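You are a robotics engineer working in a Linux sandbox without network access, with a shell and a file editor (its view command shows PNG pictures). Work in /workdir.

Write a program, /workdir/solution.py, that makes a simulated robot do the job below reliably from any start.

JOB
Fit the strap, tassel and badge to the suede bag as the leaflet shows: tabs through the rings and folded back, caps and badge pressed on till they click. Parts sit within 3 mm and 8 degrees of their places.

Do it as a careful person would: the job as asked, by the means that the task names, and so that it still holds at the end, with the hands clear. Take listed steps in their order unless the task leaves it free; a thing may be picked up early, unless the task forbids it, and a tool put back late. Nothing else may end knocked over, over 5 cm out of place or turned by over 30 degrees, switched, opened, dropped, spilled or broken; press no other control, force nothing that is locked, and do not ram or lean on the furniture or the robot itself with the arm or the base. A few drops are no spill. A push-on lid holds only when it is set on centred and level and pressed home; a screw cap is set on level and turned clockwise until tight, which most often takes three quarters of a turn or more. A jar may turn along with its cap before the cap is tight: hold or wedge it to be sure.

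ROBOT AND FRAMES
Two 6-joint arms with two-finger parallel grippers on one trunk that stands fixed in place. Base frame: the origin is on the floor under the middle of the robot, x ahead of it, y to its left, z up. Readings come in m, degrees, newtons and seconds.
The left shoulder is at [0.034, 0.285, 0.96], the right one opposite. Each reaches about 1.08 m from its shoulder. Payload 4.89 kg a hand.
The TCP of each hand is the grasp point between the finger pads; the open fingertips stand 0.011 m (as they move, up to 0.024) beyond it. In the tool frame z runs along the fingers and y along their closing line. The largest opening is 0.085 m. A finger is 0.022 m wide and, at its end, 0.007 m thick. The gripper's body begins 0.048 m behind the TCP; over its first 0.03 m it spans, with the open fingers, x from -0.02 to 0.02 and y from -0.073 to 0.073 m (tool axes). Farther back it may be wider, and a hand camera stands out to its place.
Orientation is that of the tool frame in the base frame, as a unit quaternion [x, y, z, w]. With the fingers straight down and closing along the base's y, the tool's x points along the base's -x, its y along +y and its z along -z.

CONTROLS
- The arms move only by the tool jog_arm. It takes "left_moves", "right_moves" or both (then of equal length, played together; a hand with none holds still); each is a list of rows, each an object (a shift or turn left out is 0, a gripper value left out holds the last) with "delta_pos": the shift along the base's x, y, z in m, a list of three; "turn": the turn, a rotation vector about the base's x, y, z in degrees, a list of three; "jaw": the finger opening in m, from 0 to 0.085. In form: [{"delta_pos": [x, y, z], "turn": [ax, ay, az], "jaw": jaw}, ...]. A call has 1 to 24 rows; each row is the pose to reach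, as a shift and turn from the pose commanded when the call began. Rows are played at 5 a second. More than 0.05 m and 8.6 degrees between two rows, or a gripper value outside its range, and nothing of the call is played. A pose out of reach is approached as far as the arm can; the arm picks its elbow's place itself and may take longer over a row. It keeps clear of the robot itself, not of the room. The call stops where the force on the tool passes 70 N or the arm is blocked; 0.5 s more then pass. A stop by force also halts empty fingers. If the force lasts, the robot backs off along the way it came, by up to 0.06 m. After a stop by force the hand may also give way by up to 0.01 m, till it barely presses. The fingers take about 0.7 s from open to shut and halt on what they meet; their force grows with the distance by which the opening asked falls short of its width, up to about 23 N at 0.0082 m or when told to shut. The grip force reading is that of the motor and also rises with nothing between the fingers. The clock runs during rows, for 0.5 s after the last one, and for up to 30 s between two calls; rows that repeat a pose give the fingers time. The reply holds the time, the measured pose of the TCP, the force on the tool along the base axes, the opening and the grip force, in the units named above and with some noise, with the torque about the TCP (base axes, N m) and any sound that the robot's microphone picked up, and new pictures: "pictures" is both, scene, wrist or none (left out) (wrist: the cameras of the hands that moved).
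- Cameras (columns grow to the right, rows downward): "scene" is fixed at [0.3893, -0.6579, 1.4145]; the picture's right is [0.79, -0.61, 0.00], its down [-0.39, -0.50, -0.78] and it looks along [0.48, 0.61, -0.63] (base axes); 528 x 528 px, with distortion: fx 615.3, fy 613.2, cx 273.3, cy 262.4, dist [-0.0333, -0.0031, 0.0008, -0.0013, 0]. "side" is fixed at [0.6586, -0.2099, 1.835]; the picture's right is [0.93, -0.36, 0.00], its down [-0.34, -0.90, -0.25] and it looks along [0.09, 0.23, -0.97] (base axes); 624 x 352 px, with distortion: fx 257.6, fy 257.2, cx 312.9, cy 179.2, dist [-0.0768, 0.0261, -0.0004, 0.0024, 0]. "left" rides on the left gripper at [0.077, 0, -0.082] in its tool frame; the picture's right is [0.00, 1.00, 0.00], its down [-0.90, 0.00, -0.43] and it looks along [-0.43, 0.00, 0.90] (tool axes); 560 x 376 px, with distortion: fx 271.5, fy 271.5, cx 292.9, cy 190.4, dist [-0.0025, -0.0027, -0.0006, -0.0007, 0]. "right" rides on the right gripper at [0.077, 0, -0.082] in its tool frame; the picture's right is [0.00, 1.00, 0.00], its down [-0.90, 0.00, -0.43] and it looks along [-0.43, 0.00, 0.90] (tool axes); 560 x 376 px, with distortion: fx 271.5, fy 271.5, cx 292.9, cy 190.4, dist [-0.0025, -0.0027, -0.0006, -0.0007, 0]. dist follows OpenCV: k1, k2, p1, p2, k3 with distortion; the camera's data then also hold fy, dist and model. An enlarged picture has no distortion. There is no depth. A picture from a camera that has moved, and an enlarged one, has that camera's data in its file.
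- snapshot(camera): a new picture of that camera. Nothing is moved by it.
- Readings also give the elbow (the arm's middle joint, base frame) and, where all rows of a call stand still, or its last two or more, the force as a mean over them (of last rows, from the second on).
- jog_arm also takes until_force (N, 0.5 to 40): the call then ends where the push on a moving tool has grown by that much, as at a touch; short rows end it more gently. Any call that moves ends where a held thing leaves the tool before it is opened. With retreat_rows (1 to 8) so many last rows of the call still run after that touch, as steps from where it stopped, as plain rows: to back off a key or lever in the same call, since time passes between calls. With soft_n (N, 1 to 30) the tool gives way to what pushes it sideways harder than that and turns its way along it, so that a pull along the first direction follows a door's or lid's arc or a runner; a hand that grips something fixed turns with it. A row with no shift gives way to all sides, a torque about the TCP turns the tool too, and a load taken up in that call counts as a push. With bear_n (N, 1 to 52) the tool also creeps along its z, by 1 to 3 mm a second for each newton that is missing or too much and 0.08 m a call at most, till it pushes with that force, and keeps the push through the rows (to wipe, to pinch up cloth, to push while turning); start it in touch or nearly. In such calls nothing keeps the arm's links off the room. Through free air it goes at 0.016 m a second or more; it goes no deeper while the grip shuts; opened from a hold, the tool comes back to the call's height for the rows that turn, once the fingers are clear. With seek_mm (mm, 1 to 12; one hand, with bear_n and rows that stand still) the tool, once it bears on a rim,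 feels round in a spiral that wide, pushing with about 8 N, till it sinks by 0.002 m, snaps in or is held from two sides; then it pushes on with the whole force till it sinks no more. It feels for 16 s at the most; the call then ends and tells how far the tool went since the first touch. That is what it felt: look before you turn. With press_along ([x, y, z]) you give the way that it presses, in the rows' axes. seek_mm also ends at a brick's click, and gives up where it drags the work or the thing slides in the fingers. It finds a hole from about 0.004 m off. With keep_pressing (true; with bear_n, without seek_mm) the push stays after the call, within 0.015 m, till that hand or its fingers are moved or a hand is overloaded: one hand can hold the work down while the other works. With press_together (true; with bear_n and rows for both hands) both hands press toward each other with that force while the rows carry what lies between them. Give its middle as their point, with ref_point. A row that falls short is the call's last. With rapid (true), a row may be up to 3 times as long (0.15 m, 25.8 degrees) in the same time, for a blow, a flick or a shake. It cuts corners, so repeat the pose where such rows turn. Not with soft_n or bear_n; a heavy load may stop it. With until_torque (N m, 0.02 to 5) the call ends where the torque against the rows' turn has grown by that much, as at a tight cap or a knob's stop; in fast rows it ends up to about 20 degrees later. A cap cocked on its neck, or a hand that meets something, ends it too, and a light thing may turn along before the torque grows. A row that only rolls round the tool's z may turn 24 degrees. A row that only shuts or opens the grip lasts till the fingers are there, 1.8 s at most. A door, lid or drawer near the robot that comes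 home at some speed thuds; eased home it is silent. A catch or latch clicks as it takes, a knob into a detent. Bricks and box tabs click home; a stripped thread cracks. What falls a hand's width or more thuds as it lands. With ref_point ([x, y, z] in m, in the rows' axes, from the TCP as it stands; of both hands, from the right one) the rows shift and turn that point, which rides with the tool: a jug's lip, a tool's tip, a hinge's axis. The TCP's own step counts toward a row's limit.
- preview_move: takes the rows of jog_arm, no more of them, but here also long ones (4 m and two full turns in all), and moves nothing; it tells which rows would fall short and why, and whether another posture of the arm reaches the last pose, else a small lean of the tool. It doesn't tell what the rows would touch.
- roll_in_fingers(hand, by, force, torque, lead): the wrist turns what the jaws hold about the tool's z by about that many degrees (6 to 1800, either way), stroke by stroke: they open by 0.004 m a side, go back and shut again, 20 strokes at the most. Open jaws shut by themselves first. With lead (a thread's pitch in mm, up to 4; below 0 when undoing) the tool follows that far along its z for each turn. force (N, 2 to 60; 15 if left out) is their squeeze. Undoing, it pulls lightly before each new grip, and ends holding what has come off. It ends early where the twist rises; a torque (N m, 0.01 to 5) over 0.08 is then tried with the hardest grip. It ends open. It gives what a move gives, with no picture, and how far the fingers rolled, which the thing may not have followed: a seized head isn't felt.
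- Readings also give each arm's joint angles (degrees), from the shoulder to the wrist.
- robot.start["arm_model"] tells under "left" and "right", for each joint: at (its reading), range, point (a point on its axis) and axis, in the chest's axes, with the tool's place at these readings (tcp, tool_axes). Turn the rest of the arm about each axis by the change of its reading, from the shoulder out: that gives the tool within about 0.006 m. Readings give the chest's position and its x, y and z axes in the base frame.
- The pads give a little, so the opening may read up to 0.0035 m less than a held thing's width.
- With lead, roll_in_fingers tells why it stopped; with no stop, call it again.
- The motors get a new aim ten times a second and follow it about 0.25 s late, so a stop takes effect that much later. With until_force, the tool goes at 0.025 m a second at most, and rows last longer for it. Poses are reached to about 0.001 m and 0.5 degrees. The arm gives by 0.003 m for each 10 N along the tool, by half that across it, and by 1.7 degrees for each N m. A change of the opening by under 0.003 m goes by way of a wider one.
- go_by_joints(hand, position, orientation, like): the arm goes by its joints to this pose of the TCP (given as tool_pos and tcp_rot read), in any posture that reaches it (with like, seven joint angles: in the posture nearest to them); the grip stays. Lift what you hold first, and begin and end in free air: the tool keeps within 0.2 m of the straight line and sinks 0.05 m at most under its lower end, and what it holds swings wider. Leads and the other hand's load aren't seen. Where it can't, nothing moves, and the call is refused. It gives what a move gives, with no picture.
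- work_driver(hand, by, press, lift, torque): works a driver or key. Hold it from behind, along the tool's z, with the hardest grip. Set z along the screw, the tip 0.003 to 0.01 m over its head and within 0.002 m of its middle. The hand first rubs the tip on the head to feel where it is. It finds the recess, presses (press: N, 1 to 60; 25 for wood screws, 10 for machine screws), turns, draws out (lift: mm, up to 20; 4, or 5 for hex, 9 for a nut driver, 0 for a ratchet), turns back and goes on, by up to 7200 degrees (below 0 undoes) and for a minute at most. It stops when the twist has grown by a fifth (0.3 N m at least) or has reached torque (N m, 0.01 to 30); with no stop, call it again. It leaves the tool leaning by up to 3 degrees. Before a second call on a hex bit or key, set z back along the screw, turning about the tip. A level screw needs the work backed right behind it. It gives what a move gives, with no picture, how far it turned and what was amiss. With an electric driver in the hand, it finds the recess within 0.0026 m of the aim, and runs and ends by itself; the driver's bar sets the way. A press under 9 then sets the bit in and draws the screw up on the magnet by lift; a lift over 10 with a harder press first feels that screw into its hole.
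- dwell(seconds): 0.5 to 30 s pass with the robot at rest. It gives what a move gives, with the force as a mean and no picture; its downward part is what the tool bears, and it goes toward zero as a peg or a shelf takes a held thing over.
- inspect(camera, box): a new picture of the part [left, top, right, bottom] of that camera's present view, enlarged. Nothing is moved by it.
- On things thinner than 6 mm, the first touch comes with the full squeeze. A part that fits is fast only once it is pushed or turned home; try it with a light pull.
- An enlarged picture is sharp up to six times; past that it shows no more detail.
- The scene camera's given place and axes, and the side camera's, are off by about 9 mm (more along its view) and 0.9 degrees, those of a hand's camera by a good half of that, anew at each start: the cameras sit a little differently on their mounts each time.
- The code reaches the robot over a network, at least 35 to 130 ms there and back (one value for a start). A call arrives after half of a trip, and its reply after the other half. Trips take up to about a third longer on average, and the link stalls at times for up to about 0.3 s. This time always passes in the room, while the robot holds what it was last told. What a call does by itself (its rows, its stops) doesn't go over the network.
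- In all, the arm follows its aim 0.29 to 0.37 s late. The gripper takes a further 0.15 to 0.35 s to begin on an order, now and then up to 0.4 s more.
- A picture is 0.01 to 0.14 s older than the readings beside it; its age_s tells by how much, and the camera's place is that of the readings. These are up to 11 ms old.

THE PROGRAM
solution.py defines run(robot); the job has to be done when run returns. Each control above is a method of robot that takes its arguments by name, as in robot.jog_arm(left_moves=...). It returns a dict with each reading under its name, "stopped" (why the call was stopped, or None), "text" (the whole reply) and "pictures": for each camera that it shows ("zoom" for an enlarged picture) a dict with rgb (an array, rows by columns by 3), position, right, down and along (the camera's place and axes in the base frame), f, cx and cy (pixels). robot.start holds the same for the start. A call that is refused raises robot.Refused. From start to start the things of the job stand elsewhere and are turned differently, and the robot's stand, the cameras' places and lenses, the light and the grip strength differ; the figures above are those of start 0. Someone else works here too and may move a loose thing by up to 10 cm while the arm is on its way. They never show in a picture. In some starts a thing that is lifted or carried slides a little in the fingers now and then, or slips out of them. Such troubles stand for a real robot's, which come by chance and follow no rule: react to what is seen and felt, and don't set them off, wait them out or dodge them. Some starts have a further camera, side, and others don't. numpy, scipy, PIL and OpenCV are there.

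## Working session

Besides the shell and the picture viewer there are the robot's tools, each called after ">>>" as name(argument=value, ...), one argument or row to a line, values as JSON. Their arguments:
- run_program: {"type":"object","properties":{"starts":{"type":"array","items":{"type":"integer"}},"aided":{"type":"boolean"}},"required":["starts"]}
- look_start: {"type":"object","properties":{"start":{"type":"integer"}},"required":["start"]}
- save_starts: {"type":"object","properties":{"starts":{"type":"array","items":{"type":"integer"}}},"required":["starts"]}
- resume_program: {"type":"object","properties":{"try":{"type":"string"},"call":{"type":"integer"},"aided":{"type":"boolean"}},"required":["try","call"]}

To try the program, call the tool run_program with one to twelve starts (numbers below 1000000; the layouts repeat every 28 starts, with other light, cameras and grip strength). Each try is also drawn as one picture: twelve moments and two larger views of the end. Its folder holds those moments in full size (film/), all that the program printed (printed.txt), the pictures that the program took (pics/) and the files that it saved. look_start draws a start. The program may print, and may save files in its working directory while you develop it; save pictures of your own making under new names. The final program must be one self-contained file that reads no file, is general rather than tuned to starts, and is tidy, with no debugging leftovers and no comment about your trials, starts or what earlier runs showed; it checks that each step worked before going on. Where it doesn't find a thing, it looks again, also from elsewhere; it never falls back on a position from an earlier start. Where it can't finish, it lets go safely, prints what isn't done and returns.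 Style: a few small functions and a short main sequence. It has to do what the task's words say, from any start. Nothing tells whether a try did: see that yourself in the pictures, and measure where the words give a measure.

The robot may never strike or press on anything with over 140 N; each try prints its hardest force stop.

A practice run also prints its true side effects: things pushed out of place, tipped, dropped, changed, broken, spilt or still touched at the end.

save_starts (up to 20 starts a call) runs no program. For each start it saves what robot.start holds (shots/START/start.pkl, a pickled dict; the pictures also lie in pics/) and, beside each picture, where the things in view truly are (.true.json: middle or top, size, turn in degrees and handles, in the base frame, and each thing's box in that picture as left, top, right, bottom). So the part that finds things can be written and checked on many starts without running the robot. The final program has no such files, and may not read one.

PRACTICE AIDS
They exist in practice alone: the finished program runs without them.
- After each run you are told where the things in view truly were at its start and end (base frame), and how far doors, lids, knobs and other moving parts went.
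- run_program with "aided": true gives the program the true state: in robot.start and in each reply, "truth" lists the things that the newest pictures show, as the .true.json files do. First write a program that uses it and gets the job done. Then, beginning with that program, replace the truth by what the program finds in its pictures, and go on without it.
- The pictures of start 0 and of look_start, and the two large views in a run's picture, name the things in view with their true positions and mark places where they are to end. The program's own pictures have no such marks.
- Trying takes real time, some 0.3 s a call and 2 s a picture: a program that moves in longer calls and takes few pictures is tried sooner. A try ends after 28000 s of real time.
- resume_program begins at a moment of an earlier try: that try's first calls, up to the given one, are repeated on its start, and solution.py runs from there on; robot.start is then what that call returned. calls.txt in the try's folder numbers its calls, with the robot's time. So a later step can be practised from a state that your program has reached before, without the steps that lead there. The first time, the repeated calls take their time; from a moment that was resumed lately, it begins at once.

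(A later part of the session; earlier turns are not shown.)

```bash
cd /workdir && cp -r src bak/src6 && cat src/a_motion.py src/b_shapes.py src/c_things.py
```

```text
"""Fits the strap, the tassel and the badge to the suede bag, in the order of the leaflet."""
import itertools
from collections import namedtuple

import cv2
import numpy as np
from scipy import ndimage
from scipy.optimize import least_squares
from scipy.spatial.transform import Rotation


class Setback(Exception):
    """A step did not work out."""


class Astray(Setback):
    """A part is not to be seen or not to be had."""


# ---------------------------------------------------------------- frames

UP = np.array([0.0, 0.0, 1.0])


def shift(x=0.0, y=0.0, z=0.0):
    offset = np.stack(np.broadcast_arrays(x, y, z), -1)
    pose = np.tile(np.eye(4), (*offset.shape[:-1], 1, 1))
    pose[..., :3, 3] = offset
    return pose


def turn(x=0.0, y=0.0, z=0.0):
    """The pose of a rotation vector, in degrees."""
    vector = np.radians(np.stack(np.broadcast_arrays(x, y, z), -1))
    pose = np.tile(np.eye(4), (vector.size // 3, 1, 1))
    pose[:, :3, :3] = Rotation.from_rotvec(vector.reshape(-1, 3)).as_matrix()
    return pose.reshape(*vector.shape[:-1], 4, 4)


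def inverse(pose):
    return np.linalg.inv(pose)


def every(*choices):
    """All products of one pose out of each choice."""
    poses = np.eye(4)[None]
    for choice in choices:
        poses = (poses[:, None] @ np.reshape(choice, (-1, 4, 4))).reshape(-1, 4, 4)
    return poses


def carry(pose, points):
    """Points given in the frame of a pose, or of each of many poses."""
    origin = pose[:3, 3] if pose.ndim == 2 else pose[:, None, :3, 3]
    return np.asarray(points, float) @ np.swapaxes(pose[..., :3, :3], -1, -2) + origin


def turn_between(start, goal):
    """The rotation vector from one pose to another, in degrees about the base's axes."""
    return Rotation.from_matrix(goal[..., :3, :3] @ start[:3, :3].T).as_rotvec(degrees=True)


def gap(one, other):
    return np.linalg.norm((one - other)[..., :3, 3], axis=-1)


def angle(one, other):
    return np.linalg.norm(turn_between(one, other), axis=-1)


def bearing(vector):
    return np.degrees(np.arctan2(vector[..., 1], vector[..., 0]))


def heading(pose):
    return bearing(pose[..., 1]) - 90


def tilt(pose):
    return np.degrees(np.arccos(np.clip(pose[..., 2, 2], -1, 1)))


def wrapped(degrees):
    return (degrees + 180) % 360 - 180


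def unit(vector):
    return vector / (np.linalg.norm(vector, axis=-1, keepdims=True) + 1e-12)


def raised(pose, by):
    return shift(z=by) @ pose


def at_height(pose, z):
    return raised(pose, z - pose[..., 2, 3])


def pointing(yaw, lean=0.0):
    """Fingers down, the camera behind them as seen along yaw, the tips swung ahead by lean."""
    return turn(z=yaw) @ turn(y=180 - np.asarray(lean))


def grid(xs, ys, zs):
    return np.array(list(itertools.product(*map(np.atleast_1d, (xs, ys, zs)))), float)


# ---------------------------------------------------------------- the robot

ARM_BASE = np.array([0.06, 0.42, 0.96])
ARM_SPAN, WRIST_OFFSET, WRIST_LINK, HAND_LENGTH = 0.811, 0.134, 0.1, 0.242
ROLL_LIMIT, WIDEST = 172, 0.085
ROW_SHIFT, ROW_TURN, MOST_ROWS = 0.046, 8.2, 24
MOUNT = shift(0.077, 0, -0.082) @ turn(y=-25.47) @ turn(z=90)


def tip_length(width):
    """How far the fingertips stand beyond the TCP at an opening."""
    return np.interp(width, [0, 0.02, 0.045, 0.065, WIDEST], [0.0242, 0.024, 0.0217, 0.0175, 0.011])


def finger_sections(width, margin=0.0):
    """Rings of points round each finger, from its tip to the palm, in the tool's frame."""
    tip, inner = tip_length(width), width / 2
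    sections = [(tip + margin, 0.011, inner, inner + 0.007), (tip - 0.003, 0.011, inner, inner + 0.0075),
                (tip - 0.014, 0.011, inner, inner + 0.013), (tip - 0.039, 0.011, inner, inner + 0.02),
                (tip - 0.043, 0.018, inner, inner + 0.028), (-0.05, 0.02, 0.012, max(inner + 0.031, 0.066))]
    finger = np.array([grid(np.linspace(-1, 1, 4) * (half + margin), [near - margin, far + margin], z)
                       for z, half, near, far in sections])
    return finger, finger * (1, -1, 1)


def hand_hull(*widths):
    """Points on the outside of a hand and its camera, with the fingers at each of the openings."""
    fingers = [finger for width in widths for finger in finger_sections(width)]
    halfway = [(finger[1:-1] + finger[2:]) / 2 for finger in fingers]
    body = carry(turn(z=np.arange(0, 360, 30)), [(0.045, 0, -0.08), (0.055, 0, -0.15), (0.07, 0, -0.25)])
    camera = carry(MOUNT, grid([-0.021, 0, 0.021], [-0.021, 0, 0.021], [0.003, -0.023]))
    plug = grid(-0.062, [-0.02, 0, 0.02], [-0.077, -0.125])
    return np.vstack([points.reshape(-1, 3) for points in (*fingers, *halfway, body, camera, plug)])


def camera_pose(picture):
    pose = shift(*picture["position"])
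    pose[:3, :3] = Rotation.from_matrix(np.transpose([picture[key] for key in ("right", "down", "along")])).as_matrix()
    return pose


class Body:
    """The robot's controls and its two hands."""

    def __init__(self, robot):
        self.robot = robot
        self.left, self.right = Hand(self, "left", 1), Hand(self, "right", -1)
        self.hands = (self.left, self.right)
        self.clicks = 0

    def call(self, name, **arguments):
        try:
            reply = getattr(self.robot, name)(**arguments)
        except self.robot.Refused as refusal:
            raise Setback(f"{name} was refused: {refusal}") from refusal
        for hand in self.hands:
            if hand.side + "_tool_pos" in reply:
                hand.read(reply)
        self.clicks += any(sound in reply["text"].partition("heard:")[2] for sound in ("click", "snap"))
        return reply

    def play(self, routes, jaw=None, **options):
        """Plays a list of poses for each hand, together; returns the last reply."""
        count = max(map(len, routes.values()))
        origin = {hand: hand.pose for hand in routes}
        for first in range(0, count, MOST_ROWS):
            moves = {}
            for hand, poses in routes.items():
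                part = [poses[min(i, len(poses) - 1)] for i in range(first, min(count, first + MOST_ROWS))]
                moves[hand.side + "_moves"] = [
                    {"delta_pos": (pose - origin[hand])[:3, 3].tolist(),
                     "turn": turn_between(origin[hand], pose).tolist(),
                     **({} if jaw is None else {"jaw": float(jaw)})} for pose in part]
                origin[hand] = part[-1]
            reply = self.call("jog_arm", **moves, **options)
            if reply["stopped"]:
                break
        return reply


class Hand:
    """One arm with its gripper and its camera."""

    def __init__(self, body, side, sign):
        self.body, self.side, self.sign = body, side, sign
        self.base = ARM_BASE * (1, sign, 1)
        self.rest = shift(0.6, 0.36 * sign, 1.17) @ pointing(0, 10)
        self.read(body.robot.start)
        self.lens = body.robot.start["pictures"][side]
        self.offset = shift(*(self.pose - camera_pose(self.lens) @ inverse(MOUNT))[:3, 3])
        self.mount, self.cast = MOUNT, np.zeros(2)
        self.load = None

    def read(self, reply):
        self.pose = shift(*reply[self.side + "_tool_pos"])
        self.pose[:3, :3] = Rotation.from_quat(reply[self.side + "_tcp_rot"]).as_matrix()
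        self.width = reply[self.side + "_width"]

    @property
    def held(self):
        """The pose of the part in the fingers."""
        return self.pose @ inverse(self.load.grip)

    def wrist(self, position, along):
        """The forearm's end as seen from the arm's base, the elbow's axis and the way of the wrist's link."""
        middle = position - HAND_LENGTH * along - self.base
        x, y = middle[..., 0], middle[..., 1]
        swing = np.arctan2(y, x) + self.sign * np.arcsin(np.minimum(1.0, WRIST_OFFSET / np.hypot(x, y)))
        across = np.stack([-np.sin(swing), np.cos(swing), 0 * swing], -1)
        link = unit(np.cross(along, across))
        return middle - WRIST_LINK * link + self.sign * WRIST_OFFSET * across, across, link

    def roll(self, pose):
        link = self.wrist(pose[..., :3, 3], pose[..., :3, 2])[2]
        return np.degrees(np.arctan2(np.sum(link * pose[..., :3, 1], -1), -np.sum(link * pose[..., :3, 0], -1)))

    def rolled(self, position, along, roll):
        """The tool's pose at a position, with the fingers along a direction and the wrist so rolled."""
        link = self.wrist(position, along)[2]
        pose = shift(*position.T)
        pose[..., :3, :3] = np.stack([-link, np.cross(link, along), along], -1)
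        return pose @ turn(z=roll)

    def spare_reach(self, pose):
        return ARM_SPAN - np.linalg.norm(self.wrist(pose[..., :3, 3], pose[..., :3, 2])[0], axis=-1)

    def drawn_in(self, pose):
        """A pose shifted toward the arm until it is within reach."""
        inward = unit((self.base - pose[..., :3, 3]) * (1, 1, 0)).T
        return shift(*(1.3 * np.maximum(0.005 - self.spare_reach(pose), 0) * inward)) @ pose

    def reaches(self, pose, spare=0.006):
        """Whether the arm can take a pose with its forearm well above the table."""
        forearm_end, across, _ = self.wrist(pose[..., :3, 3], pose[..., :3, 2])
        return ((self.spare_reach(pose) > spare) & (np.abs(self.roll(pose)) < ROLL_LIMIT)
                & (np.abs(np.sum(across * pose[..., :3, 2], -1)) < 0.85) & (forearm_end[..., 2] > -0.13))

    def between(self, start, goal, count):
        """Poses on the straight way, with the wrist rolling the way round that its joint allows."""
        position, along = (np.linspace(start[:3, i], goal[:3, i], count + 1) for i in (3, 2))
        return self.rolled(position, unit(along), np.linspace(self.roll(start), self.roll(goal), count + 1))

    def route(self, *poses, step=ROW_SHIFT):
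        """Poses a row apart along the way through the given ones."""
        rows = []
        for start, goal in zip([self.pose, *poses], poses):
            coarse = self.between(start, goal, 5)
            sweep = 5 * max(angle(*pair) for pair in zip(coarse, coarse[1:]))
            rows.extend(self.between(start, goal, int(max(gap(start, goal) / step, sweep / ROW_TURN)) + 1)[1:])
        return rows

    def move(self, *poses, step=ROW_SHIFT, **options):
        return self.body.play({self: self.route(*poses, step=step)}, **options)

    def ease(self, goal, within, **options):
        """Moves slowly to a pose nearby, and makes up for what the arm misses it by."""
        for _ in range(4):
            if self.move(goal, goal, step=0.006, **options)["stopped"] or gap(self.pose, goal) < within:
                break

    def set_jaw(self, jaw):
        return self.body.call("jog_arm", **{self.side + "_moves": [{"jaw": float(jaw)}]})

    def look(self, point=None, span=0.0):
        """The camera's whole view, or an enlarged one that spans a length round a point."""
        size = np.array(self.lens["rgb"].shape[1::-1])
        middle = half = size / 2
        if point is not None:
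            local = carry(inverse(self.pose @ self.mount), point)
            scale = self.lens["f"] / max(local[2], 0.01)
            half = half * np.clip(scale * span / size[1], 1 / 6, 1)
            middle = np.clip(scale * local[:2] + (self.lens["cx"], self.lens["cy"]), half, size - half)
        box = [round(value) for value in (*(middle - half), *(middle + half))]
        view = View(self, self.body.call("inspect", camera=self.side, box=box)["pictures"]["zoom"])
        self.pose = view.tool
        return view


# ---------------------------------------------------------------- outlines

# An outline is a table of samples: place (3), direction (3), outward direction (3), the radius of
# the rounding, and the least and most that the outward direction may face the eye for it to show.

def line(start, end, outward=(0, 0, 0), radius=0.0, facing=(-1, 1), pitch=0.003):
    start, end = np.array(start, float), np.array(end, float)
    count = max(1, round(np.linalg.norm(end - start) / pitch + 0.01))
    places = start + np.outer((np.arange(count) + 0.5) / count, end - start)
    rest = [*unit(end - start), *unit(np.array(outward, float)), radius, *facing]
    return np.hstack([places, np.tile(rest, (count, 1))])


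def wire(points, radius, pitch=0.003):
    """Both flanks of a round wire."""
    return np.vstack([line(*ends[::way], radius=radius, pitch=pitch)
                      for ends in zip(points, points[1:]) for way in (1, -1)])


def block(low, high, rounding=0.0, pitch=0.003):
    """A box: a sharp one shows every edge in sight, a rounded one only its silhouette."""
    middle, half = np.add(low, high) / 2, np.abs(np.subtract(high, low)) / 2 - rounding
    edges = []
    for axis, first, second in itertools.product(range(3), (-1, 1), (-1, 1)):
        along, outward = np.roll([1, 0, 0], axis), np.roll([0, first, second], axis)
        edges.append(line(middle + half * (outward - along), middle + half * (outward + along), outward,
                          rounding, (-0.71, 0.71 if rounding else 1), pitch))
    return np.vstack(edges)


def hoop(radius, z, slope=90.0, facing=(0.2, 1), count=24):
    """A circle about the z axis, on a surface whose normal rises by slope."""
    around = (np.arange(count) + 0.5) * 2 * np.pi / count
    spoke = np.column_stack([np.cos(around), np.sin(around), np.zeros(count)])
    outward = np.cos(np.radians(slope)) * spoke + np.sin(np.radians(slope)) * UP
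    return np.hstack([radius * spoke + z * UP, np.cross(UP, spoke), outward, np.tile([0, *facing], (count, 1))])


def placed(pose, outline):
    turned = [outline[:, i:i + 3] @ pose[:3, :3].T for i in (3, 6)]
    return np.hstack([carry(pose, outline[:, :3]), *turned, outline[:, 9:]])


def has(points, face=(0, 0, 0), wanted=1):
    """Points that should show a colour; given a face, only to an eye in front of it."""
    return np.hstack([points[:, :3], np.tile([*face, 0.4 * np.linalg.norm(face), wanted], (len(points), 1))])


def lacks(points, face=(0, 0, 0)):
    return has(points, face, wanted=0)


class Shape:
    """The look of a thing: its outline, and groups of points that have or lack a colour."""

    def __init__(self, *outlines, probes):
        self.outline = table = np.vstack(outlines).astype(np.float32)
        self.place, self.along, self.outward = table[:, 0:3], table[:, 3:6], table[:, 6:9]
        self.radius, self.least, self.most = table[:, 9:].T
        self.probes = [(colour, np.vstack(points)) for colour, *points in probes]

    def rim(self, eyes):
        """For each eye, in the shape's frame: the points of the outline and which of them show."""
        normal = unit(np.cross(self.along, self.place - eyes[:, None].astype(np.float32)))
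        facing = -np.sum(np.cross(normal, self.along) * self.outward, -1)
        normal *= np.where(np.sum(normal * self.outward, -1) < 0, -1, 1)[..., None]
        return self.place + self.radius[:, None] * normal, (facing >= self.least) & (facing <= self.most)


# ---------------------------------------------------------------- the things of the job

TABLE = 0.74
BOARD_TOP, RAIL_TOP, BAG_TOP = TABLE + 0.009, TABLE + 0.018, TABLE + 0.056
STUD_TOP = 0.0135


class Tab:
    """A tab of the bag. In the frame of its root it folds toward -y, and its part lies toward +y."""

    def __init__(self, name, root, length, studs):
        self.name, self.root, self.length = name, root, length
        self.studs = [at_height(root @ shift(y=-distance), 0) for distance in studs]
        base = block((-0.0123, -0.0125, -0.0067), (0.0123, 0.0005 - length, -0.0015))
        stud = np.vstack([hoop(0.0016, STUD_TOP - 0.0012, 45, (-0.7, 1), 12), wire([(0, 0, 0.009), (0, 0, 0.012)], 0.00165, 0.001)])
        self.base = np.vstack([placed(root, base), *(placed(pose, stud) for pose in self.studs)])
        blade = block((-0.0122, -0.00135, 0), (0.0122, 0.00135, length))
        holes = [placed(shift(z=distance + 0.0003) @ turn(x=side), hoop(0.0032, 0.00135, facing=(0.4, 1), count=12))
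                 for distance in studs for side in (90, -90)]
        self.shape = Shape(blade[blade[:, 2] > 0.001], *holes,
                           probes=[("suede", lacks(grid([-0.008, 0.008], 0, np.linspace(0.3, 0.9, 5) * length)))])

    def blade(self, fold):
        return self.root @ turn(x=fold)


# A hold: a frame whose y is the closing line, the width across it, and the points where the pads should bear.
Hold = namedtuple("Hold", "frame width contact")
# A kind of loose part: its look, points that enclose it, the colour it is spotted by and where that is on it,
# its poses on level ground, its holds, and the turns that leave it as it was.
Part = namedtuple("Part", "name shape hull colour heart rests holds twins")


class Seat:
    """The place of a part on the bag: it hangs on a tab, or is pressed onto a fitting."""

    def __init__(self, name, part, pose, tab=None, fitting=None):
        self.name, self.part, self.pose, self.tab, self.fitting = name, part, pose, tab, fitting


def d_ring(bar, upto):
    arc = [(0.01685 * np.cos(a), bar + 0.0112 + 0.0167 * np.sin(a), 0) for a in np.radians(np.arange(0, upto + 1, 10))]
    side = np.array([(0.01685, bar + 0.002, 0), *arc])
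    return np.vstack([wire(points, 0.0016) for points in (side, side * (-1, 1, 1), [(-0.015, bar, 0), (0.015, bar, 0)])])


def bag_shape():
    piping = [[(-0.105, y, -0.004), (0.105, y, -0.004)] for y in (0.1032, -0.1093)]
    piping += [[(side * 0.1397, -0.07, -0.004), (side * 0.152, 0.08, -0.004)] for side in (1, -1)]
    band = [line((-0.105, y, 0.0006), (0.105, y, 0.0006), pitch=0.004) for y in (-0.0647, -0.0901)]
    band += [line((side * 0.1199, -0.066, 0.0006), (side * 0.1177, -0.08, 0.0006)) for side in (1, -1)]
    plate = placed(PLATE, block(*PLATE_CORNERS))
    return Shape(*(wire(ends, 0.00155, 0.007) for ends in piping), *band, plate, *(tab.base for tab in TABS),
                 probes=[("suede", has(grid([-0.125, -0.05, -0.03, 0.03, 0.05, 0.125], np.linspace(-0.05, 0.085, 5), 0))),
                         ("leather", has(grid(np.linspace(-0.1, 0.1, 9), -0.078, 0)),
                          *(has(carry(tab.root, grid([-0.009, 0.009], [-0.02, -0.033], -0.001))) for tab in TABS))])


def cap_shape():
    profile = [(0.007, 0, 0.002), (0.0055, 0, 0.0034), (0.003, 0, 0.0046), (0, 0, 0.005)]
    ribs = np.vstack([line(low, high, np.cross((0, 1, 0), np.subtract(high, low)), facing=(-0.1, 0.1), pitch=0.0015)
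                      for low, high in zip(profile, profile[1:])])
    return Shape(hoop(0.00697, -0.005, -45, (-0.71, 1), 36), hoop(0.007, 0.002, 22, (-0.38, 1), 36),
                 hoop(0.0022, -0.005, -90, count=20), wire([(0, 0, -0.0045), (0, 0, 0.0015)], 0.007, 0.0012),
                 *(placed(turn(z=around), ribs) for around in range(0, 360, 30)),
                 probes=[("chrome", has(grid([-0.003, 0, 0.003], [-0.003, 0, 0.003], 0))), ("chrome", lacks(hoop(0.012, 0)))])


def lettering(z):
    """The straight strokes of the word on the badge."""
    stems = [((x + side, -0.0015, z), (x + side, 0.002, z)) for x in (-0.0074, -0.0036, -0.0016, 0.00375, 0.0094)
             for side in (-0.00045, 0.00045)]
    bars = [((x, y + side, z), (x + 0.003, y + side, z)) for x in (-0.001, 0.01) for y in (-0.0023, 0, 0.0023)
            for side in (-0.0004, 0.0004)]
    return np.vstack([line(*ends, UP, facing=(0.3, 1), pitch=0.0018) for ends in stems + bars])


def patch(length, low, high):
    return grid(np.linspace(-length / 2, length / 2, 5), 0, np.linspace(low, high, 6))


FAR_TAB = Tab("right-hand tab", shift(0.09, 0.075, 0.007), 0.056, (0.021, 0.043))
NEAR_TAB = Tab("left-hand tab", shift(-0.09, 0.075, 0.007), 0.056, (0.021, 0.043))
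MIDDLE_TAB = Tab("middle tab", shift(0, 0.029, 0.007) @ turn(z=180), 0.0367, (0.024,))
STRAP_TABS, TABS = (FAR_TAB, NEAR_TAB), (FAR_TAB, NEAR_TAB, MIDDLE_TAB)
PLATE, PLATE_CORNERS = shift(0.0749, -0.0369, 0), ((-0.0161, -0.0061, 0.0003), (0.0161, 0.0061, 0.0035))
PLATE_SHAPE = Shape(block(*PLATE_CORNERS, pitch=0.001), probes=[("suede", lacks(grid([-0.013, 0, 0.013], [-0.004, 0.004], 0.0035)))])
STUD_SHAPE = Shape(hoop(0.00325, 0.00835, count=30), hoop(0.0018, 0.0127, count=20), wire([(0, 0, 0.0065), (0, 0, 0.012)], 0.0018, 0.0006),
                   *(line((x, -0.011, 0.00835), (x, 0.011, 0.00835), pitch=0.002) for x in (-0.0122, 0.0122)),
                   probes=[("leather", has(hoop(0.005, 0.00835)))])
BAG = bag_shape()
BAG_CORNERS = np.array([(side * x, y, 0) for side in (1, -1) for x, y in
                        ((0.11, -0.111), (0.139, -0.092), (0.156, 0.092), (0.135, 0.12))])

RAILS = [((-0.075, y - 0.007, 0), (0.075, y + 0.007, RAIL_TOP - BOARD_TOP)) for y in (0.011, 0.0812)]
BOARD = Shape(block((-0.1, -0.1197, -0.009), (0.1, 0.1197, 0), 0.0005, 0.008), *(block(*rail, pitch=0.008) for rail in RAILS),
              probes=[("wood", has(grid(np.linspace(-0.085, 0.085, 5), np.linspace(-0.105, 0.105, 6), 0))),
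                      ("wood", lacks(grid([-0.115, 0.115], [-0.08, 0, 0.08], -0.009)),
                       lacks(grid([-0.07, 0, 0.07], [-0.135, 0.135], -0.009)))])

RIVET = (0, 0.0128, 0)
RING = Part(
    "strap ring",
    Shape(d_ring(-0.032, 40), block((-0.0118, -0.0088, -0.0048), (0.0118, 0.033, 0.0048), 0.002),
          placed(shift(*RIVET), hoop(0.0036, 0.0066, facing=(-0.05, 1), count=16)),
          probes=[("leather", has(grid([-0.009, 0.009], [-0.006, 0.003, 0.022, 0.03], 0))),
                  ("leather", lacks(grid([-0.008, 0, 0.008], [-0.016, -0.026], 0))),
                  ("leather", lacks(hoop(0.0015, 0.0066)[::3, :3] + RIVET, UP), has(hoop(0.0015, -0.005)[::3, :3] + RIVET, -UP))]),
    hull=np.vstack([grid([-0.0184, 0.0184], [-0.033, -0.02], 0), grid([-0.012, 0.012], [-0.008, 0.033], [-0.005, 0.005])]),
    colour="leather", heart=shift(y=0.012),
    rests=shift(z=[0.005, 0.005, 0.016, 0.016, *[0.013] * 4]) @ turn(y=[0, 180, 90, -90, 45, -45, 135, -135]),
    holds=[Hold(shift(y=0.015) @ turn(z=90), 0.024, patch(0.016, -0.003, 0.004)),
           Hold(shift(y=0.02) @ turn(y=90) @ turn(z=90), 0.011, patch(0.016, -0.005, 0.005)),
           *(Hold(shift(y=0.015) @ turn(y=roll) @ turn(z=90), 0.0225, patch(0.016, -0.006, 0.006)) for roll in (42, -42))],
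    twins=shift())

# The strap is a chain of links. At ease it forms a bow: so much bends, twists and curves each link, from the left-hand ring on.
LINK, STRAP_END, STRAP_MIDDLE = 0.015, shift(y=0.025), shift(0, 0.318, -0.044)
STRAP_AT_EASE = np.transpose([np.interp(np.arange(34), [0, 4, 7, 10, 23, 26, 29, 33], degrees) for degrees in
                              ([0, 0, 6, 9, 9, 6, 0, 0], [5, 9, 9, 0, 0, -9, -9, -5], [0, 0, -2, -3, -3, -2, 0, 0])])
STRAP_LINK = Shape(*(line((x, -LINK, 0), (x, 0, 0), pitch=LINK / 2) for x in (-0.012, 0.012)),
                   probes=[("strap", has(grid([-0.008, 0.008], [-0.008, 0], 0))),
                           ("grain", has(grid([-0.004, 0.004], -0.004, 0), UP)),
                           ("lining", has(grid([-0.004, 0.004], -0.004, 0), -UP))])

TASSEL = Part(
    "tassel",
    Shape(d_ring(-0.042, 70), *(wire([(0, start, 0), (0, end, 0)], radius) for start, end, radius in
                                ((-0.015, -0.005, 0.00485), (0.002, 0.011, 0.0079), (0.013, 0.04, 0.0084))),
          placed(turn(x=-90), np.vstack([hoop(0.0079, 0.011, 0), hoop(0.0084, 0.0431, 0)])),
          probes=[("red", has(grid([-0.003, 0.003], [-0.01, 0.018, 0.025, 0.032, 0.039], 0))),
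                  ("red", lacks(grid([-0.003, 0.003], [-0.03, 0.006], 0)))]),
    hull=np.vstack([grid([-0.0184, 0.0184], [-0.043, -0.03], 0), grid([-0.007, 0.007], [0, 0.043], [-0.007, 0.007])]),
    colour="red", heart=shift(y=0.027),
    rests=shift(z=[0.007, 0.012, 0.012]) @ turn(y=[0, 35, -35]),
    holds=[Hold(shift(y=0.014) @ turn(y=roll) @ turn(z=90), 0.0155, patch(0.016, -0.003, 0.003)) for roll in (0, 20, -20)],
    twins=shift())

BADGE = Part(
    "badge",
    Shape(block((-0.0189, -0.009, -0.0035), (0.0189, 0.009, 0.0038), 0.0012), lettering(0.0038),
          probes=[("brass", has(grid(np.linspace(-0.015, 0.015, 5), [-0.005, 0.005], 0.002)))]),
    hull=grid([-0.019, 0.019], [-0.009, 0.009], [-0.0035, 0.0035]),
    colour="brass", heart=shift(),
    rests=shift(z=[0.0035, 0.0035, 0.009, 0.009]) @ turn(x=[0, 180, 90, -90]),
    holds=[Hold(shift(), 0.018, patch(0.016, -0.002, 0.003)), Hold(turn(z=90), 0.038, patch(0.008, -0.002, 0.002))],
    twins=shift())

CAP = Part(
    "cap", cap_shape(),
    hull=np.vstack([hoop(radius, z, count=12)[:, :3] for radius, z in ((0.007, -0.005), (0.007, 0.002), (0.002, 0.005))]),
    colour="chrome", heart=shift(),
    rests=shift(z=[0.005, 0.005, 0.007]) @ turn(y=[0, 180, 86]),
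    holds=[*(Hold(shift(z=-0.001) @ turn(z=around), 0.0136, patch(0.003, -0.003, 0.003)) for around in range(0, 180, 15)),
           Hold(turn(x=90), 0.01, patch(0.003, -0.002, 0.002))],
    twins=turn(z=np.arange(0, 360, 10)))

RING_SEATS = [Seat(f"strap ring on the {tab.name}", RING, tab.root @ shift(0, 0.0262, -0.002), tab) for tab in STRAP_TABS]
TASSEL_SEAT = Seat("tassel", TASSEL, MIDDLE_TAB.root @ shift(0, 0.036, 0), MIDDLE_TAB)
CAP_SEATS = [Seat(f"cap {number} of the {tab.name}", CAP, raised(stud, 0.014), fitting=STUD_SHAPE)
             for tab in TABS for number, stud in enumerate(tab.studs, 1)]
BADGE_SEAT = Seat("badge", BADGE, raised(PLATE, 0.0043), fitting=PLATE_SHAPE)
```

```bash
cd /workdir && cat src/d_vision.py src/e_bench.py
```

```text
# ---------------------------------------------------------------- pictures

EDGE_BINS = 12
# Middle and spread of each colour, in log(red / blue) and log(green / mean of red and blue).
COLOURS = {"table": (-0.27, 0.03, 0.11, 0.06), "suede": (0.85, 0.08, 0.2, 0.06), "wood": (0.63, 0.12, 0.2, 0.06),
           "leather": (0.44, -0.05, 0.3, 0.06), "brass": (1.16, 0.5, 0.42, 0.22), "red": (1.1, -0.36, 0.4, 0.13),
           "chrome": (0.03, 0.08, 0.17, 0.17), "strap": (0.45, -0.01, 0.33, 0.08),
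           "grain": (0.42, -0.045, 0.3, 0.04), "lining": (0.56, 0.035, 0.17, 0.035)}


def fill_hull(image, pixels, value):
    cv2.fillConvexPoly(image, cv2.convexHull(pixels.clip(-2e4, 2e4).round().astype(np.int32)), value)
    return image


def edge_points(logs):
    """The edges of a picture, to a fraction of a pixel: their places, their normals' angles, their weights."""
    smooth = cv2.GaussianBlur(logs, (0, 0), 0.8)
    dx, dy = (cv2.Scharr(smooth, cv2.CV_32F, i, 1 - i, scale=1 / 32) for i in (1, 0))
    xx, yy, xy = (dx * dx).mean(2), (dy * dy).mean(2), (dx * dy).mean(2)
    strength = np.sqrt(np.hypot(xx - yy, 2 * xy))
    grain, halo = max(0.008, 3.5 * np.percentile(strength, 40)), 0.2 * cv2.dilate(strength, np.ones((9, 9)))
    rows, columns = np.nonzero(strength > np.maximum(grain, halo))
    angles = np.arctan2(2 * xy[rows, columns], (xx - yy)[rows, columns]) / 2
    normals = np.column_stack([np.cos(angles), np.sin(angles)])
    places = np.column_stack([columns, rows])
    foot, before, peak, after, other_foot = (ndimage.map_coordinates(strength, (places + k * normals).T[::-1], order=1)
                                             for k in (-2.5, -1, 0, 1, 2.5))
    rise = peak - np.minimum(foot, other_foot)
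    crest = (peak > before) & (peak >= after) & (np.minimum(before, after) > 0) & (rise > np.maximum(grain, 0.45 * peak))
    offset = (after - before)[crest] / (2 * (2 * peak - before - after)[crest])
    return places[crest] + offset[:, None] * normals[crest], angles[crest], 1 / (1 + (0.015 / rise[crest]) ** 2)


class View:
    """A picture from a hand's camera, with its edges and colours."""

    def __init__(self, hand, picture):
        self.hand = hand
        self.tool = hand.offset @ camera_pose(picture) @ inverse(MOUNT)
        self.focal, self.centre = picture["f"], np.array([picture["cx"], picture["cy"]]) - 0.5
        red, green, blue = cv2.split(cv2.blur(np.log(np.asarray(picture["rgb"], np.float32) + 6), (3, 3)))
        self.tints = np.dstack([red - blue, green - (red + blue) / 2])
        self.size = red.shape[::-1]
        self.clear = self.clear_of_fingers(hand.width)
        self.maps = {}
        places, angles, weights = edge_points(np.log(np.asarray(picture["rgb"], np.float32) + 25))
        keep = self.sample(self.clear, places)
        self.weights = np.append(weights[keep], 0)
        self.index_edges(places[keep], angles[keep])

    @property
    def pose(self):
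        return self.tool @ self.hand.mount

    def pixels(self, points):
        """Where points in the camera's frame are in the picture."""
        return self.centre + self.focal * points[..., :2] / np.maximum(points[..., 2:], 0.01)

    def project(self, points):
        return self.pixels(carry(inverse(self.pose), points))

    def cells(self, pixels):
        return tuple(np.clip(pixels[..., i] + 0.5, 0, self.size[i] - 1).astype(int) for i in (1, 0))

    def sample(self, image, pixels):
        return image[self.cells(pixels)]

    def clear_of_fingers(self, width):
        clear = np.zeros(self.size[::-1], np.uint8)
        clear[2:-2, 2:-2] = 1
        for finger in finger_sections(width, margin=0.0005):
            sections = self.pixels(carry(inverse(self.hand.mount), finger))
            for pair in zip(sections, sections[1:]):
                fill_hull(clear, np.vstack(pair), 0)
        return clear > 0

    def blank_out(self, points):
        """Leaves out of account what a convex thing hides."""
        self.clear = fill_hull(np.uint8(self.clear), self.project(points), 0) > 0

    def index_edges(self, places, angles):
        """Notes for each pixel and direction the nearest edge, and for each edge its plane through the eye."""
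        normals = np.column_stack([np.cos(angles), np.sin(angles)])
        planes = unit(np.column_stack([normals, -np.sum(normals * (places - self.centre), 1) / self.focal]))
        self.places = np.vstack([places, [1e4, 1e4]]).astype(np.float32)
        self.planes = np.vstack([planes, [0, 0, 0]]).astype(np.float32)
        self.nearest = np.full((EDGE_BINS, *self.clear.shape), -1, np.int32)
        for k in range(EDGE_BINS):
            chosen = np.flatnonzero(np.abs(np.sin(angles - k * np.pi / EDGE_BINS)) < 0.29)
            if len(chosen):
                numbers = np.full(self.clear.shape, -1, np.int32)
                numbers[self.cells(places[chosen])] = chosen
                labels = cv2.distanceTransformWithLabels(np.uint8(numbers < 0), cv2.DIST_L2, 5,
                                                         labelType=cv2.DIST_LABEL_PIXEL)[1]
                self.nearest[k] = numbers[numbers >= 0][labels - 1]

    def colour(self, name):
        """How well each pixel has a colour, from 0 to 1."""
        if name not in self.maps:
            misfit = np.sum(((self.tints - self.hand.cast - COLOURS[name][:2]) / COLOURS[name][2:]) ** 2, -1)
            self.maps[name] = self.clear / (1 + (misfit / 1.5) ** 2)
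        return self.maps[name]

    def match(self, shape, poses):
        """For a shape at each pose: its outline in the camera's frame, which samples of it are in sight,
        and for each the nearest edge's plane, weight and distance."""
        local = (inverse(self.pose) @ poses).astype(np.float32)
        axes, origin = local[:, :3, :3].transpose(0, 2, 1), local[:, None, :3, 3]
        rim, shown = shape.rim(-(origin @ local[:, :3, :3])[:, 0])
        rim, along = rim @ axes + origin, shape.along @ axes
        course = along[..., :2] * rim[..., 2:] - rim[..., :2] * along[..., 2:]
        bins = np.rint(np.arctan2(course[..., 0], -course[..., 1]) * EDGE_BINS / np.pi).astype(int) % EDGE_BINS
        pixels = self.pixels(rim)
        rows, columns = self.cells(pixels)
        edges = self.nearest[bins, rows, columns]
        apart = np.maximum(np.linalg.norm(self.places[edges] - pixels, axis=-1) - 1, 0) * np.abs(rim[..., 2]) / self.focal
        planes = self.planes[edges]
        miss = np.maximum(apart, np.abs(np.sum(planes * rim, -1)))
        return rim, shown & self.clear[rows, columns], planes, self.weights[edges], miss


# ---------------------------------------------------------------- fitting shapes to pictures

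def colour_likeness(shape, views, poses):
    """How well the colours at each pose are the shape's, from 0 to 1."""
    shares = []
    for colour, probes in shape.probes:
        points, normals = carry(poses, probes[:, :3]), probes[:, 3:6] @ poses[:, :3, :3].transpose(0, 2, 1)
        fitting, probed = 0.35, 0.5
        for view in views:
            pixels = view.project(points)
            in_sight = view.sample(view.clear, pixels) & (np.sum(normals * unit(view.pose[:3, 3] - points), -1) >= probes[:, 6])
            fitting = fitting + np.sum(in_sight * (1 - np.abs(view.sample(view.colour(colour), pixels) - probes[:, 7])), 1)
            probed = probed + in_sight.sum(1)
        shares.append(fitting / probed)
    return np.exp(np.mean(np.log(shares), 0))


def likeness(shape, views, poses, tolerance):
    """How well the pictures show a shape at each pose, from 0 to 1."""
    poses = np.reshape(poses, (-1, 4, 4))
    if len(poses) > 200:
        return np.concatenate([likeness(shape, views, batch, tolerance) for batch in batches(poses, 200)])
    found, sought = 0.0, 0.0
    for view in views:
        _, shown, _, weights, miss = view.match(shape, poses)
        found = found + np.sum(shown * weights / (1 + (miss / tolerance) ** 2), 1)
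        sought = sought + shown.sum(1) + 12 * shown.any(1)
    return found / np.maximum(sought, 1) * colour_likeness(shape, views, poses)


def settle(shape, views, poses, freedom, tolerances, axes=np.eye(4)):
    """Draws each pose to the nearest edges. freedom is how far it may well shift (m) and turn (degrees)
    along and about the given axes."""
    poses = np.array(poses, float).reshape(-1, 4, 4)
    basis = np.kron(np.eye(2), axes[:3, :3]) * [*freedom[:3], *np.radians(freedom[3:])]
    gone = np.zeros((len(poses), 6, 1))
    for tolerance in tolerances:
        stiffness, pull = np.tile(np.eye(6), (len(poses), 1, 1)), -gone
        for view in views:
            rim, shown, planes, weights, miss = view.match(shape, poses)
            normals, levers = planes @ view.pose[:3, :3].T, carry(view.pose, rim) - poses[:, None, :3, 3]
            slopes = np.concatenate([normals, np.cross(levers, normals)], -1) @ basis
            weighted = slopes.transpose(0, 2, 1) * (shown * weights * (tolerance / (tolerance ** 2 + miss ** 2)) ** 2)[:, None]
            stiffness = stiffness + weighted @ slopes
            pull = pull - weighted @ np.sum(planes * rim, -1, keepdims=True)
        step = np.linalg.solve(stiffness, pull)
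        gone += step
        twist = step[..., 0] @ basis.T
        poses[:, :3, :3] = Rotation.from_rotvec(twist[:, 3:]).as_matrix() @ poses[:, :3, :3]
        poses[:, :3, 3] += twist[:, :3]
    return poses


def search(shape, views, seeds, freedom, reach, tolerance, axes=np.eye(4)):
    """The likeness and pose of the best fit, from seeds that are off by up to reach."""
    poses = np.reshape(seeds, (-1, 4, 4))
    for keep, tolerances in zip((60, 20, 8), np.split(np.geomspace(reach, tolerance, 12), 3)):
        scores = likeness(shape, views, poses, tolerances[0])
        poses = settle(shape, views, poses[np.argsort(-scores)[:keep]], freedom, tolerances, axes)
    scores = likeness(shape, views, poses, tolerance)
    return scores.max(), poses[scores.argmax()]


def batches(items, size):
    return [items[first:first + size] for first in range(0, len(items), size)]


def scattered(poses, spread, step, heights=0.0):
    """Copies of poses, shifted over a square."""
    span = np.arange(-spread, spread + step / 2, step)
    return every(shift(*grid(span, span, heights).T), poses)


# ---------------------------------------------------------------- the bench

CELL = 0.002
CELLS = np.stack(np.meshgrid(np.arange(0.4, 1.2, CELL), np.arange(-0.9, 0.9, CELL), TABLE, indexing="ij"), -1)[:, :, 0]
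BOARD_CORNERS = grid([-0.1, 0.1], [-0.12, 0.12], 0)


def plan_pixels(points):
    """The columns and rows of points on a plan of the work area."""
    return (points[..., 1::-1] - CELLS[0, 0, 1::-1]) / CELL


def on_plan(plan, points):
    column, row = np.moveaxis(plan_pixels(points) + 0.5, -1, 0).astype(int)
    return plan[row.clip(0, plan.shape[0] - 1), column.clip(0, plan.shape[1] - 1)]


def pile(heights, points):
    """Raises a plan of heights to the top of a convex thing."""
    covered = fill_hull(np.zeros(heights.shape, np.uint8), plan_pixels(points), 1) > 0
    heights[covered] = np.maximum(heights[covered], points[:, 2].max())


def standing(top):
    """The corners of a thing's top, with those under them on the table."""
    return np.vstack([top, top * (1, 1, 0) + TABLE * UP])


def widened(plan, margin):
    return cv2.dilate(plan, cv2.getStructuringElement(cv2.MORPH_ELLIPSE, (2 * round(margin / CELL) + 1,) * 2))


def depth_within(region):
    return cv2.distanceTransform(np.uint8(region), cv2.DIST_L2, 5) * CELL


def clearance(heights, poses, hull):
    """How far a thing at each pose is above a plan of heights."""
    poses = np.reshape(poses, (-1, 4, 4))
    lots = (carry(batch, hull) for batch in batches(poses, 500))
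    return np.concatenate([[], *(np.min(points[..., 2] - on_plan(heights, points), 1) for points in lots)])


def colour_plan(views, colour, cells, hidden_by=()):
    """The most that any picture shows of a colour at each cell; -1 where none shows the cell."""
    plans = []
    for view in views:
        image = np.where(view.clear, view.colour(colour), -1).astype(np.float32)
        for points in hidden_by:
            fill_hull(image, view.project(points), -1)
        plans.append(view.sample(image, view.project(cells)))
    return np.max(plans, 0)


def best_stretch(votes):
    sums = np.cumsum(votes)
    end = np.argmax(sums - np.minimum.accumulate(sums))
    return slice(end - np.argmin(sums[end::-1]), end + 1)


class Bench:
    """The robot, and what it knows of the table and of the work on it."""

    def __init__(self, robot):
        self.body = Body(robot)
        self.bag = self.board = self.tall = self.lay = None
        self.table = self.clutter = np.zeros(CELLS.shape[:2], bool)
        self.folds = dict.fromkeys(TABS, 0.0)
        self.filled, self.laid_out, self.shakes = set(), False, 0
        self.lead, self.duds = None, []    # where the part being fetched was last, and where none could be had

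    def map_table(self, views):
        """Notes how far the table reaches and what else lies on it. What is broad, like the leaflet, is taken to be tall."""
        blue = colour_plan(views, "table", CELLS, [standing(carry(self.board, 1.04 * BOARD_CORNERS)), *self.bag_hulls()])
        votes = (blue >= 0) * (blue - 0.45)
        front = best_stretch(votes[:, np.abs(CELLS[0, :, 1]) < 0.55].sum(1)).start
        self.table = np.zeros_like(self.table)
        self.table[front:, best_stretch(votes[front:front + 150].sum(0))] = True
        other = (depth_within(self.table) > 0.006) & (blue >= 0) & (blue < 0.5)
        self.clutter = ndimage.binary_opening(other, np.ones((2, 2)))
        broad = np.float32(widened(np.uint8(depth_within(self.clutter) > 0.04), 0.07) * self.clutter)
        if broad.any():
            fill_hull(broad, plan_pixels(CELLS[broad > 0]), 1)
        self.tall = TABLE + (2 * depth_within(broad)).clip(0, 0.3)

    def bag_hulls(self):
        return [standing(carry(self.bag, 1.04 * BAG_CORNERS)), *map(self.tab_hull, TABS)]

    def tab_hull(self, tab):
        return carry(self.bag @ tab.blade(self.folds[tab]), grid([-0.013, 0.013], [-0.006, 0.0014], [0, tab.length]))

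    def ground(self):
        """A plan of the heights of what a part may lie on."""
        heights = np.full(CELLS.shape[:2], TABLE, np.float32)
        for corners in (BOARD_CORNERS, *(grid(*np.transpose(rail)) for rail in RAILS)):
            pile(heights, carry(self.board, corners))
        pile(heights, carry(self.bag, BAG_CORNERS))
        return heights

    def obstacles(self, margin, but=None):
        """A plan of the heights of what the hands must not strike."""
        heights = np.maximum(self.ground(), self.tall)
        for tab in TABS:
            pile(heights, self.tab_hull(tab))
            for stud in tab.studs:
                pile(heights, carry(self.bag @ stud, [STUD_TOP * UP]))
        for seat in self.filled:
            if seat is not but:
                pile(heights, carry(self.bag @ seat.pose, seat.part.hull * (1, 1, 1 if seat.tab is None else 0.3)))
        return widened(heights, margin)

    def note_lying(self, part, pose, there):
        self.clutter = fill_hull(np.uint8(self.clutter), plan_pixels(carry(pose, 1.5 * part.hull)), int(there)) > 0

    def free_spot(self, hand, wish):
        """A point of bare table near a given one, well within reach and well away from the edges."""
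        room = depth_within(self.table & ~self.clutter & (self.obstacles(0.01) < TABLE + 0.001))
        stretch = np.linalg.norm((CELLS - hand.base)[..., :2], axis=-1)
        cost = (np.linalg.norm(CELLS - wish, axis=-1) + 3 * (stretch - 0.82).clip(0)
                - 5 * room.clip(0, 0.055) - 2 * depth_within(self.table).clip(0, 0.15))
        return CELLS.reshape(-1, 3)[cost.argmin()]


# ---------------------------------------------------------------- getting about

def way_over(bench, hand, goal, headroom):
    """Rows to a pose in free air that pass over everything, no higher than they need be."""
    rows = np.array([hand.pose, *hand.route(goal, step=0.035)])
    hull = hand_hull(hand.width, 0.045)
    if hand.load:
        hull = np.vstack([hull, carry(inverse(hand.load.grip), hand.load.part.hull)])
    level = rows[:, 2, 3] + (headroom - clearance(bench.obstacles(0.03), rows, hull)).clip(0)
    rows = at_height(rows, np.minimum(np.maximum.accumulate(level), np.maximum.accumulate(level[::-1])[::-1]))
    rows = hand.drawn_in(rows)
    return hand.route(*rows[gap(rows, hand.pose) > 1e-4], goal)


def travel(bench, hand, goal, jaw=None, headroom=0.018):
    park(bench, [other for other in bench.body.hands if other is not hand])
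    expect_arrival(hand, bench.body.play({hand: way_over(bench, hand, goal, headroom)}, jaw), goal)


def expect_arrival(hand, reply, goal):
    if hand.load and hand.width < hand.load.width - 0.004:
        raise Setback(f"the {hand.load.part.name} slipped out of the fingers")
    if reply["stopped"] or gap(hand.pose, goal) > 0.012:
        raise Setback(f"the {hand.side} hand did not get through: {reply['stopped']}")


def park(bench, hands):
    """Takes hands up and aside, where their cameras overlook the table."""
    routes = {hand: hand.route(hand.drawn_in(at_height(hand.pose, max(hand.pose[2, 3], 0.92))), hand.rest)
              for hand in hands if gap(hand.pose, hand.rest) > 0.01 or angle(hand.pose, hand.rest) > 3}
    if routes:
        reply = bench.body.play(routes, WIDEST)
        for hand in routes:
            expect_arrival(hand, reply, hand.rest)


def hidden(bench, hand, tools, point):
    """Whether something large stands between a point and the hand's camera, at each pose of the tool."""
    rays = point + np.linspace(0.1, 1, 19)[:, None] * ((tools @ hand.mount)[:, None, :3, 3] - point)
    return np.any(rays[..., 2] < on_plan(np.maximum(bench.ground(), bench.tall), rays), 1)


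def viewpoint(bench, hand, point, distance, roll=None, lean=0):
    """A pose from which the hand's camera sees a point, as near to a roll of the wrist and a lean as may be."""
    leans, rolls, backs = grid(np.arange(0, 51, 5), np.arange(-160, 161, 20), distance + np.array([0, 0.04, 0.1, 0.2])).T
    along = pointing(bearing(point - hand.base), leans)[:, :3, 2]
    poses = hand.rolled(point - backs[:, None] * along, along, rolls)
    cost = np.abs(leans - lean) + 0.5 * np.abs(rolls - (hand.roll(hand.pose) if roll is None else roll)) + 400 * backs
    free = hand.reaches(poses, 0.012) & (clearance(bench.obstacles(0.02), poses, hand_hull(hand.width, WIDEST)) > 0.015)
    return poses[np.argmin(cost + 100 * hidden(bench, hand, poses, point) + 1e4 * ~free)]
```

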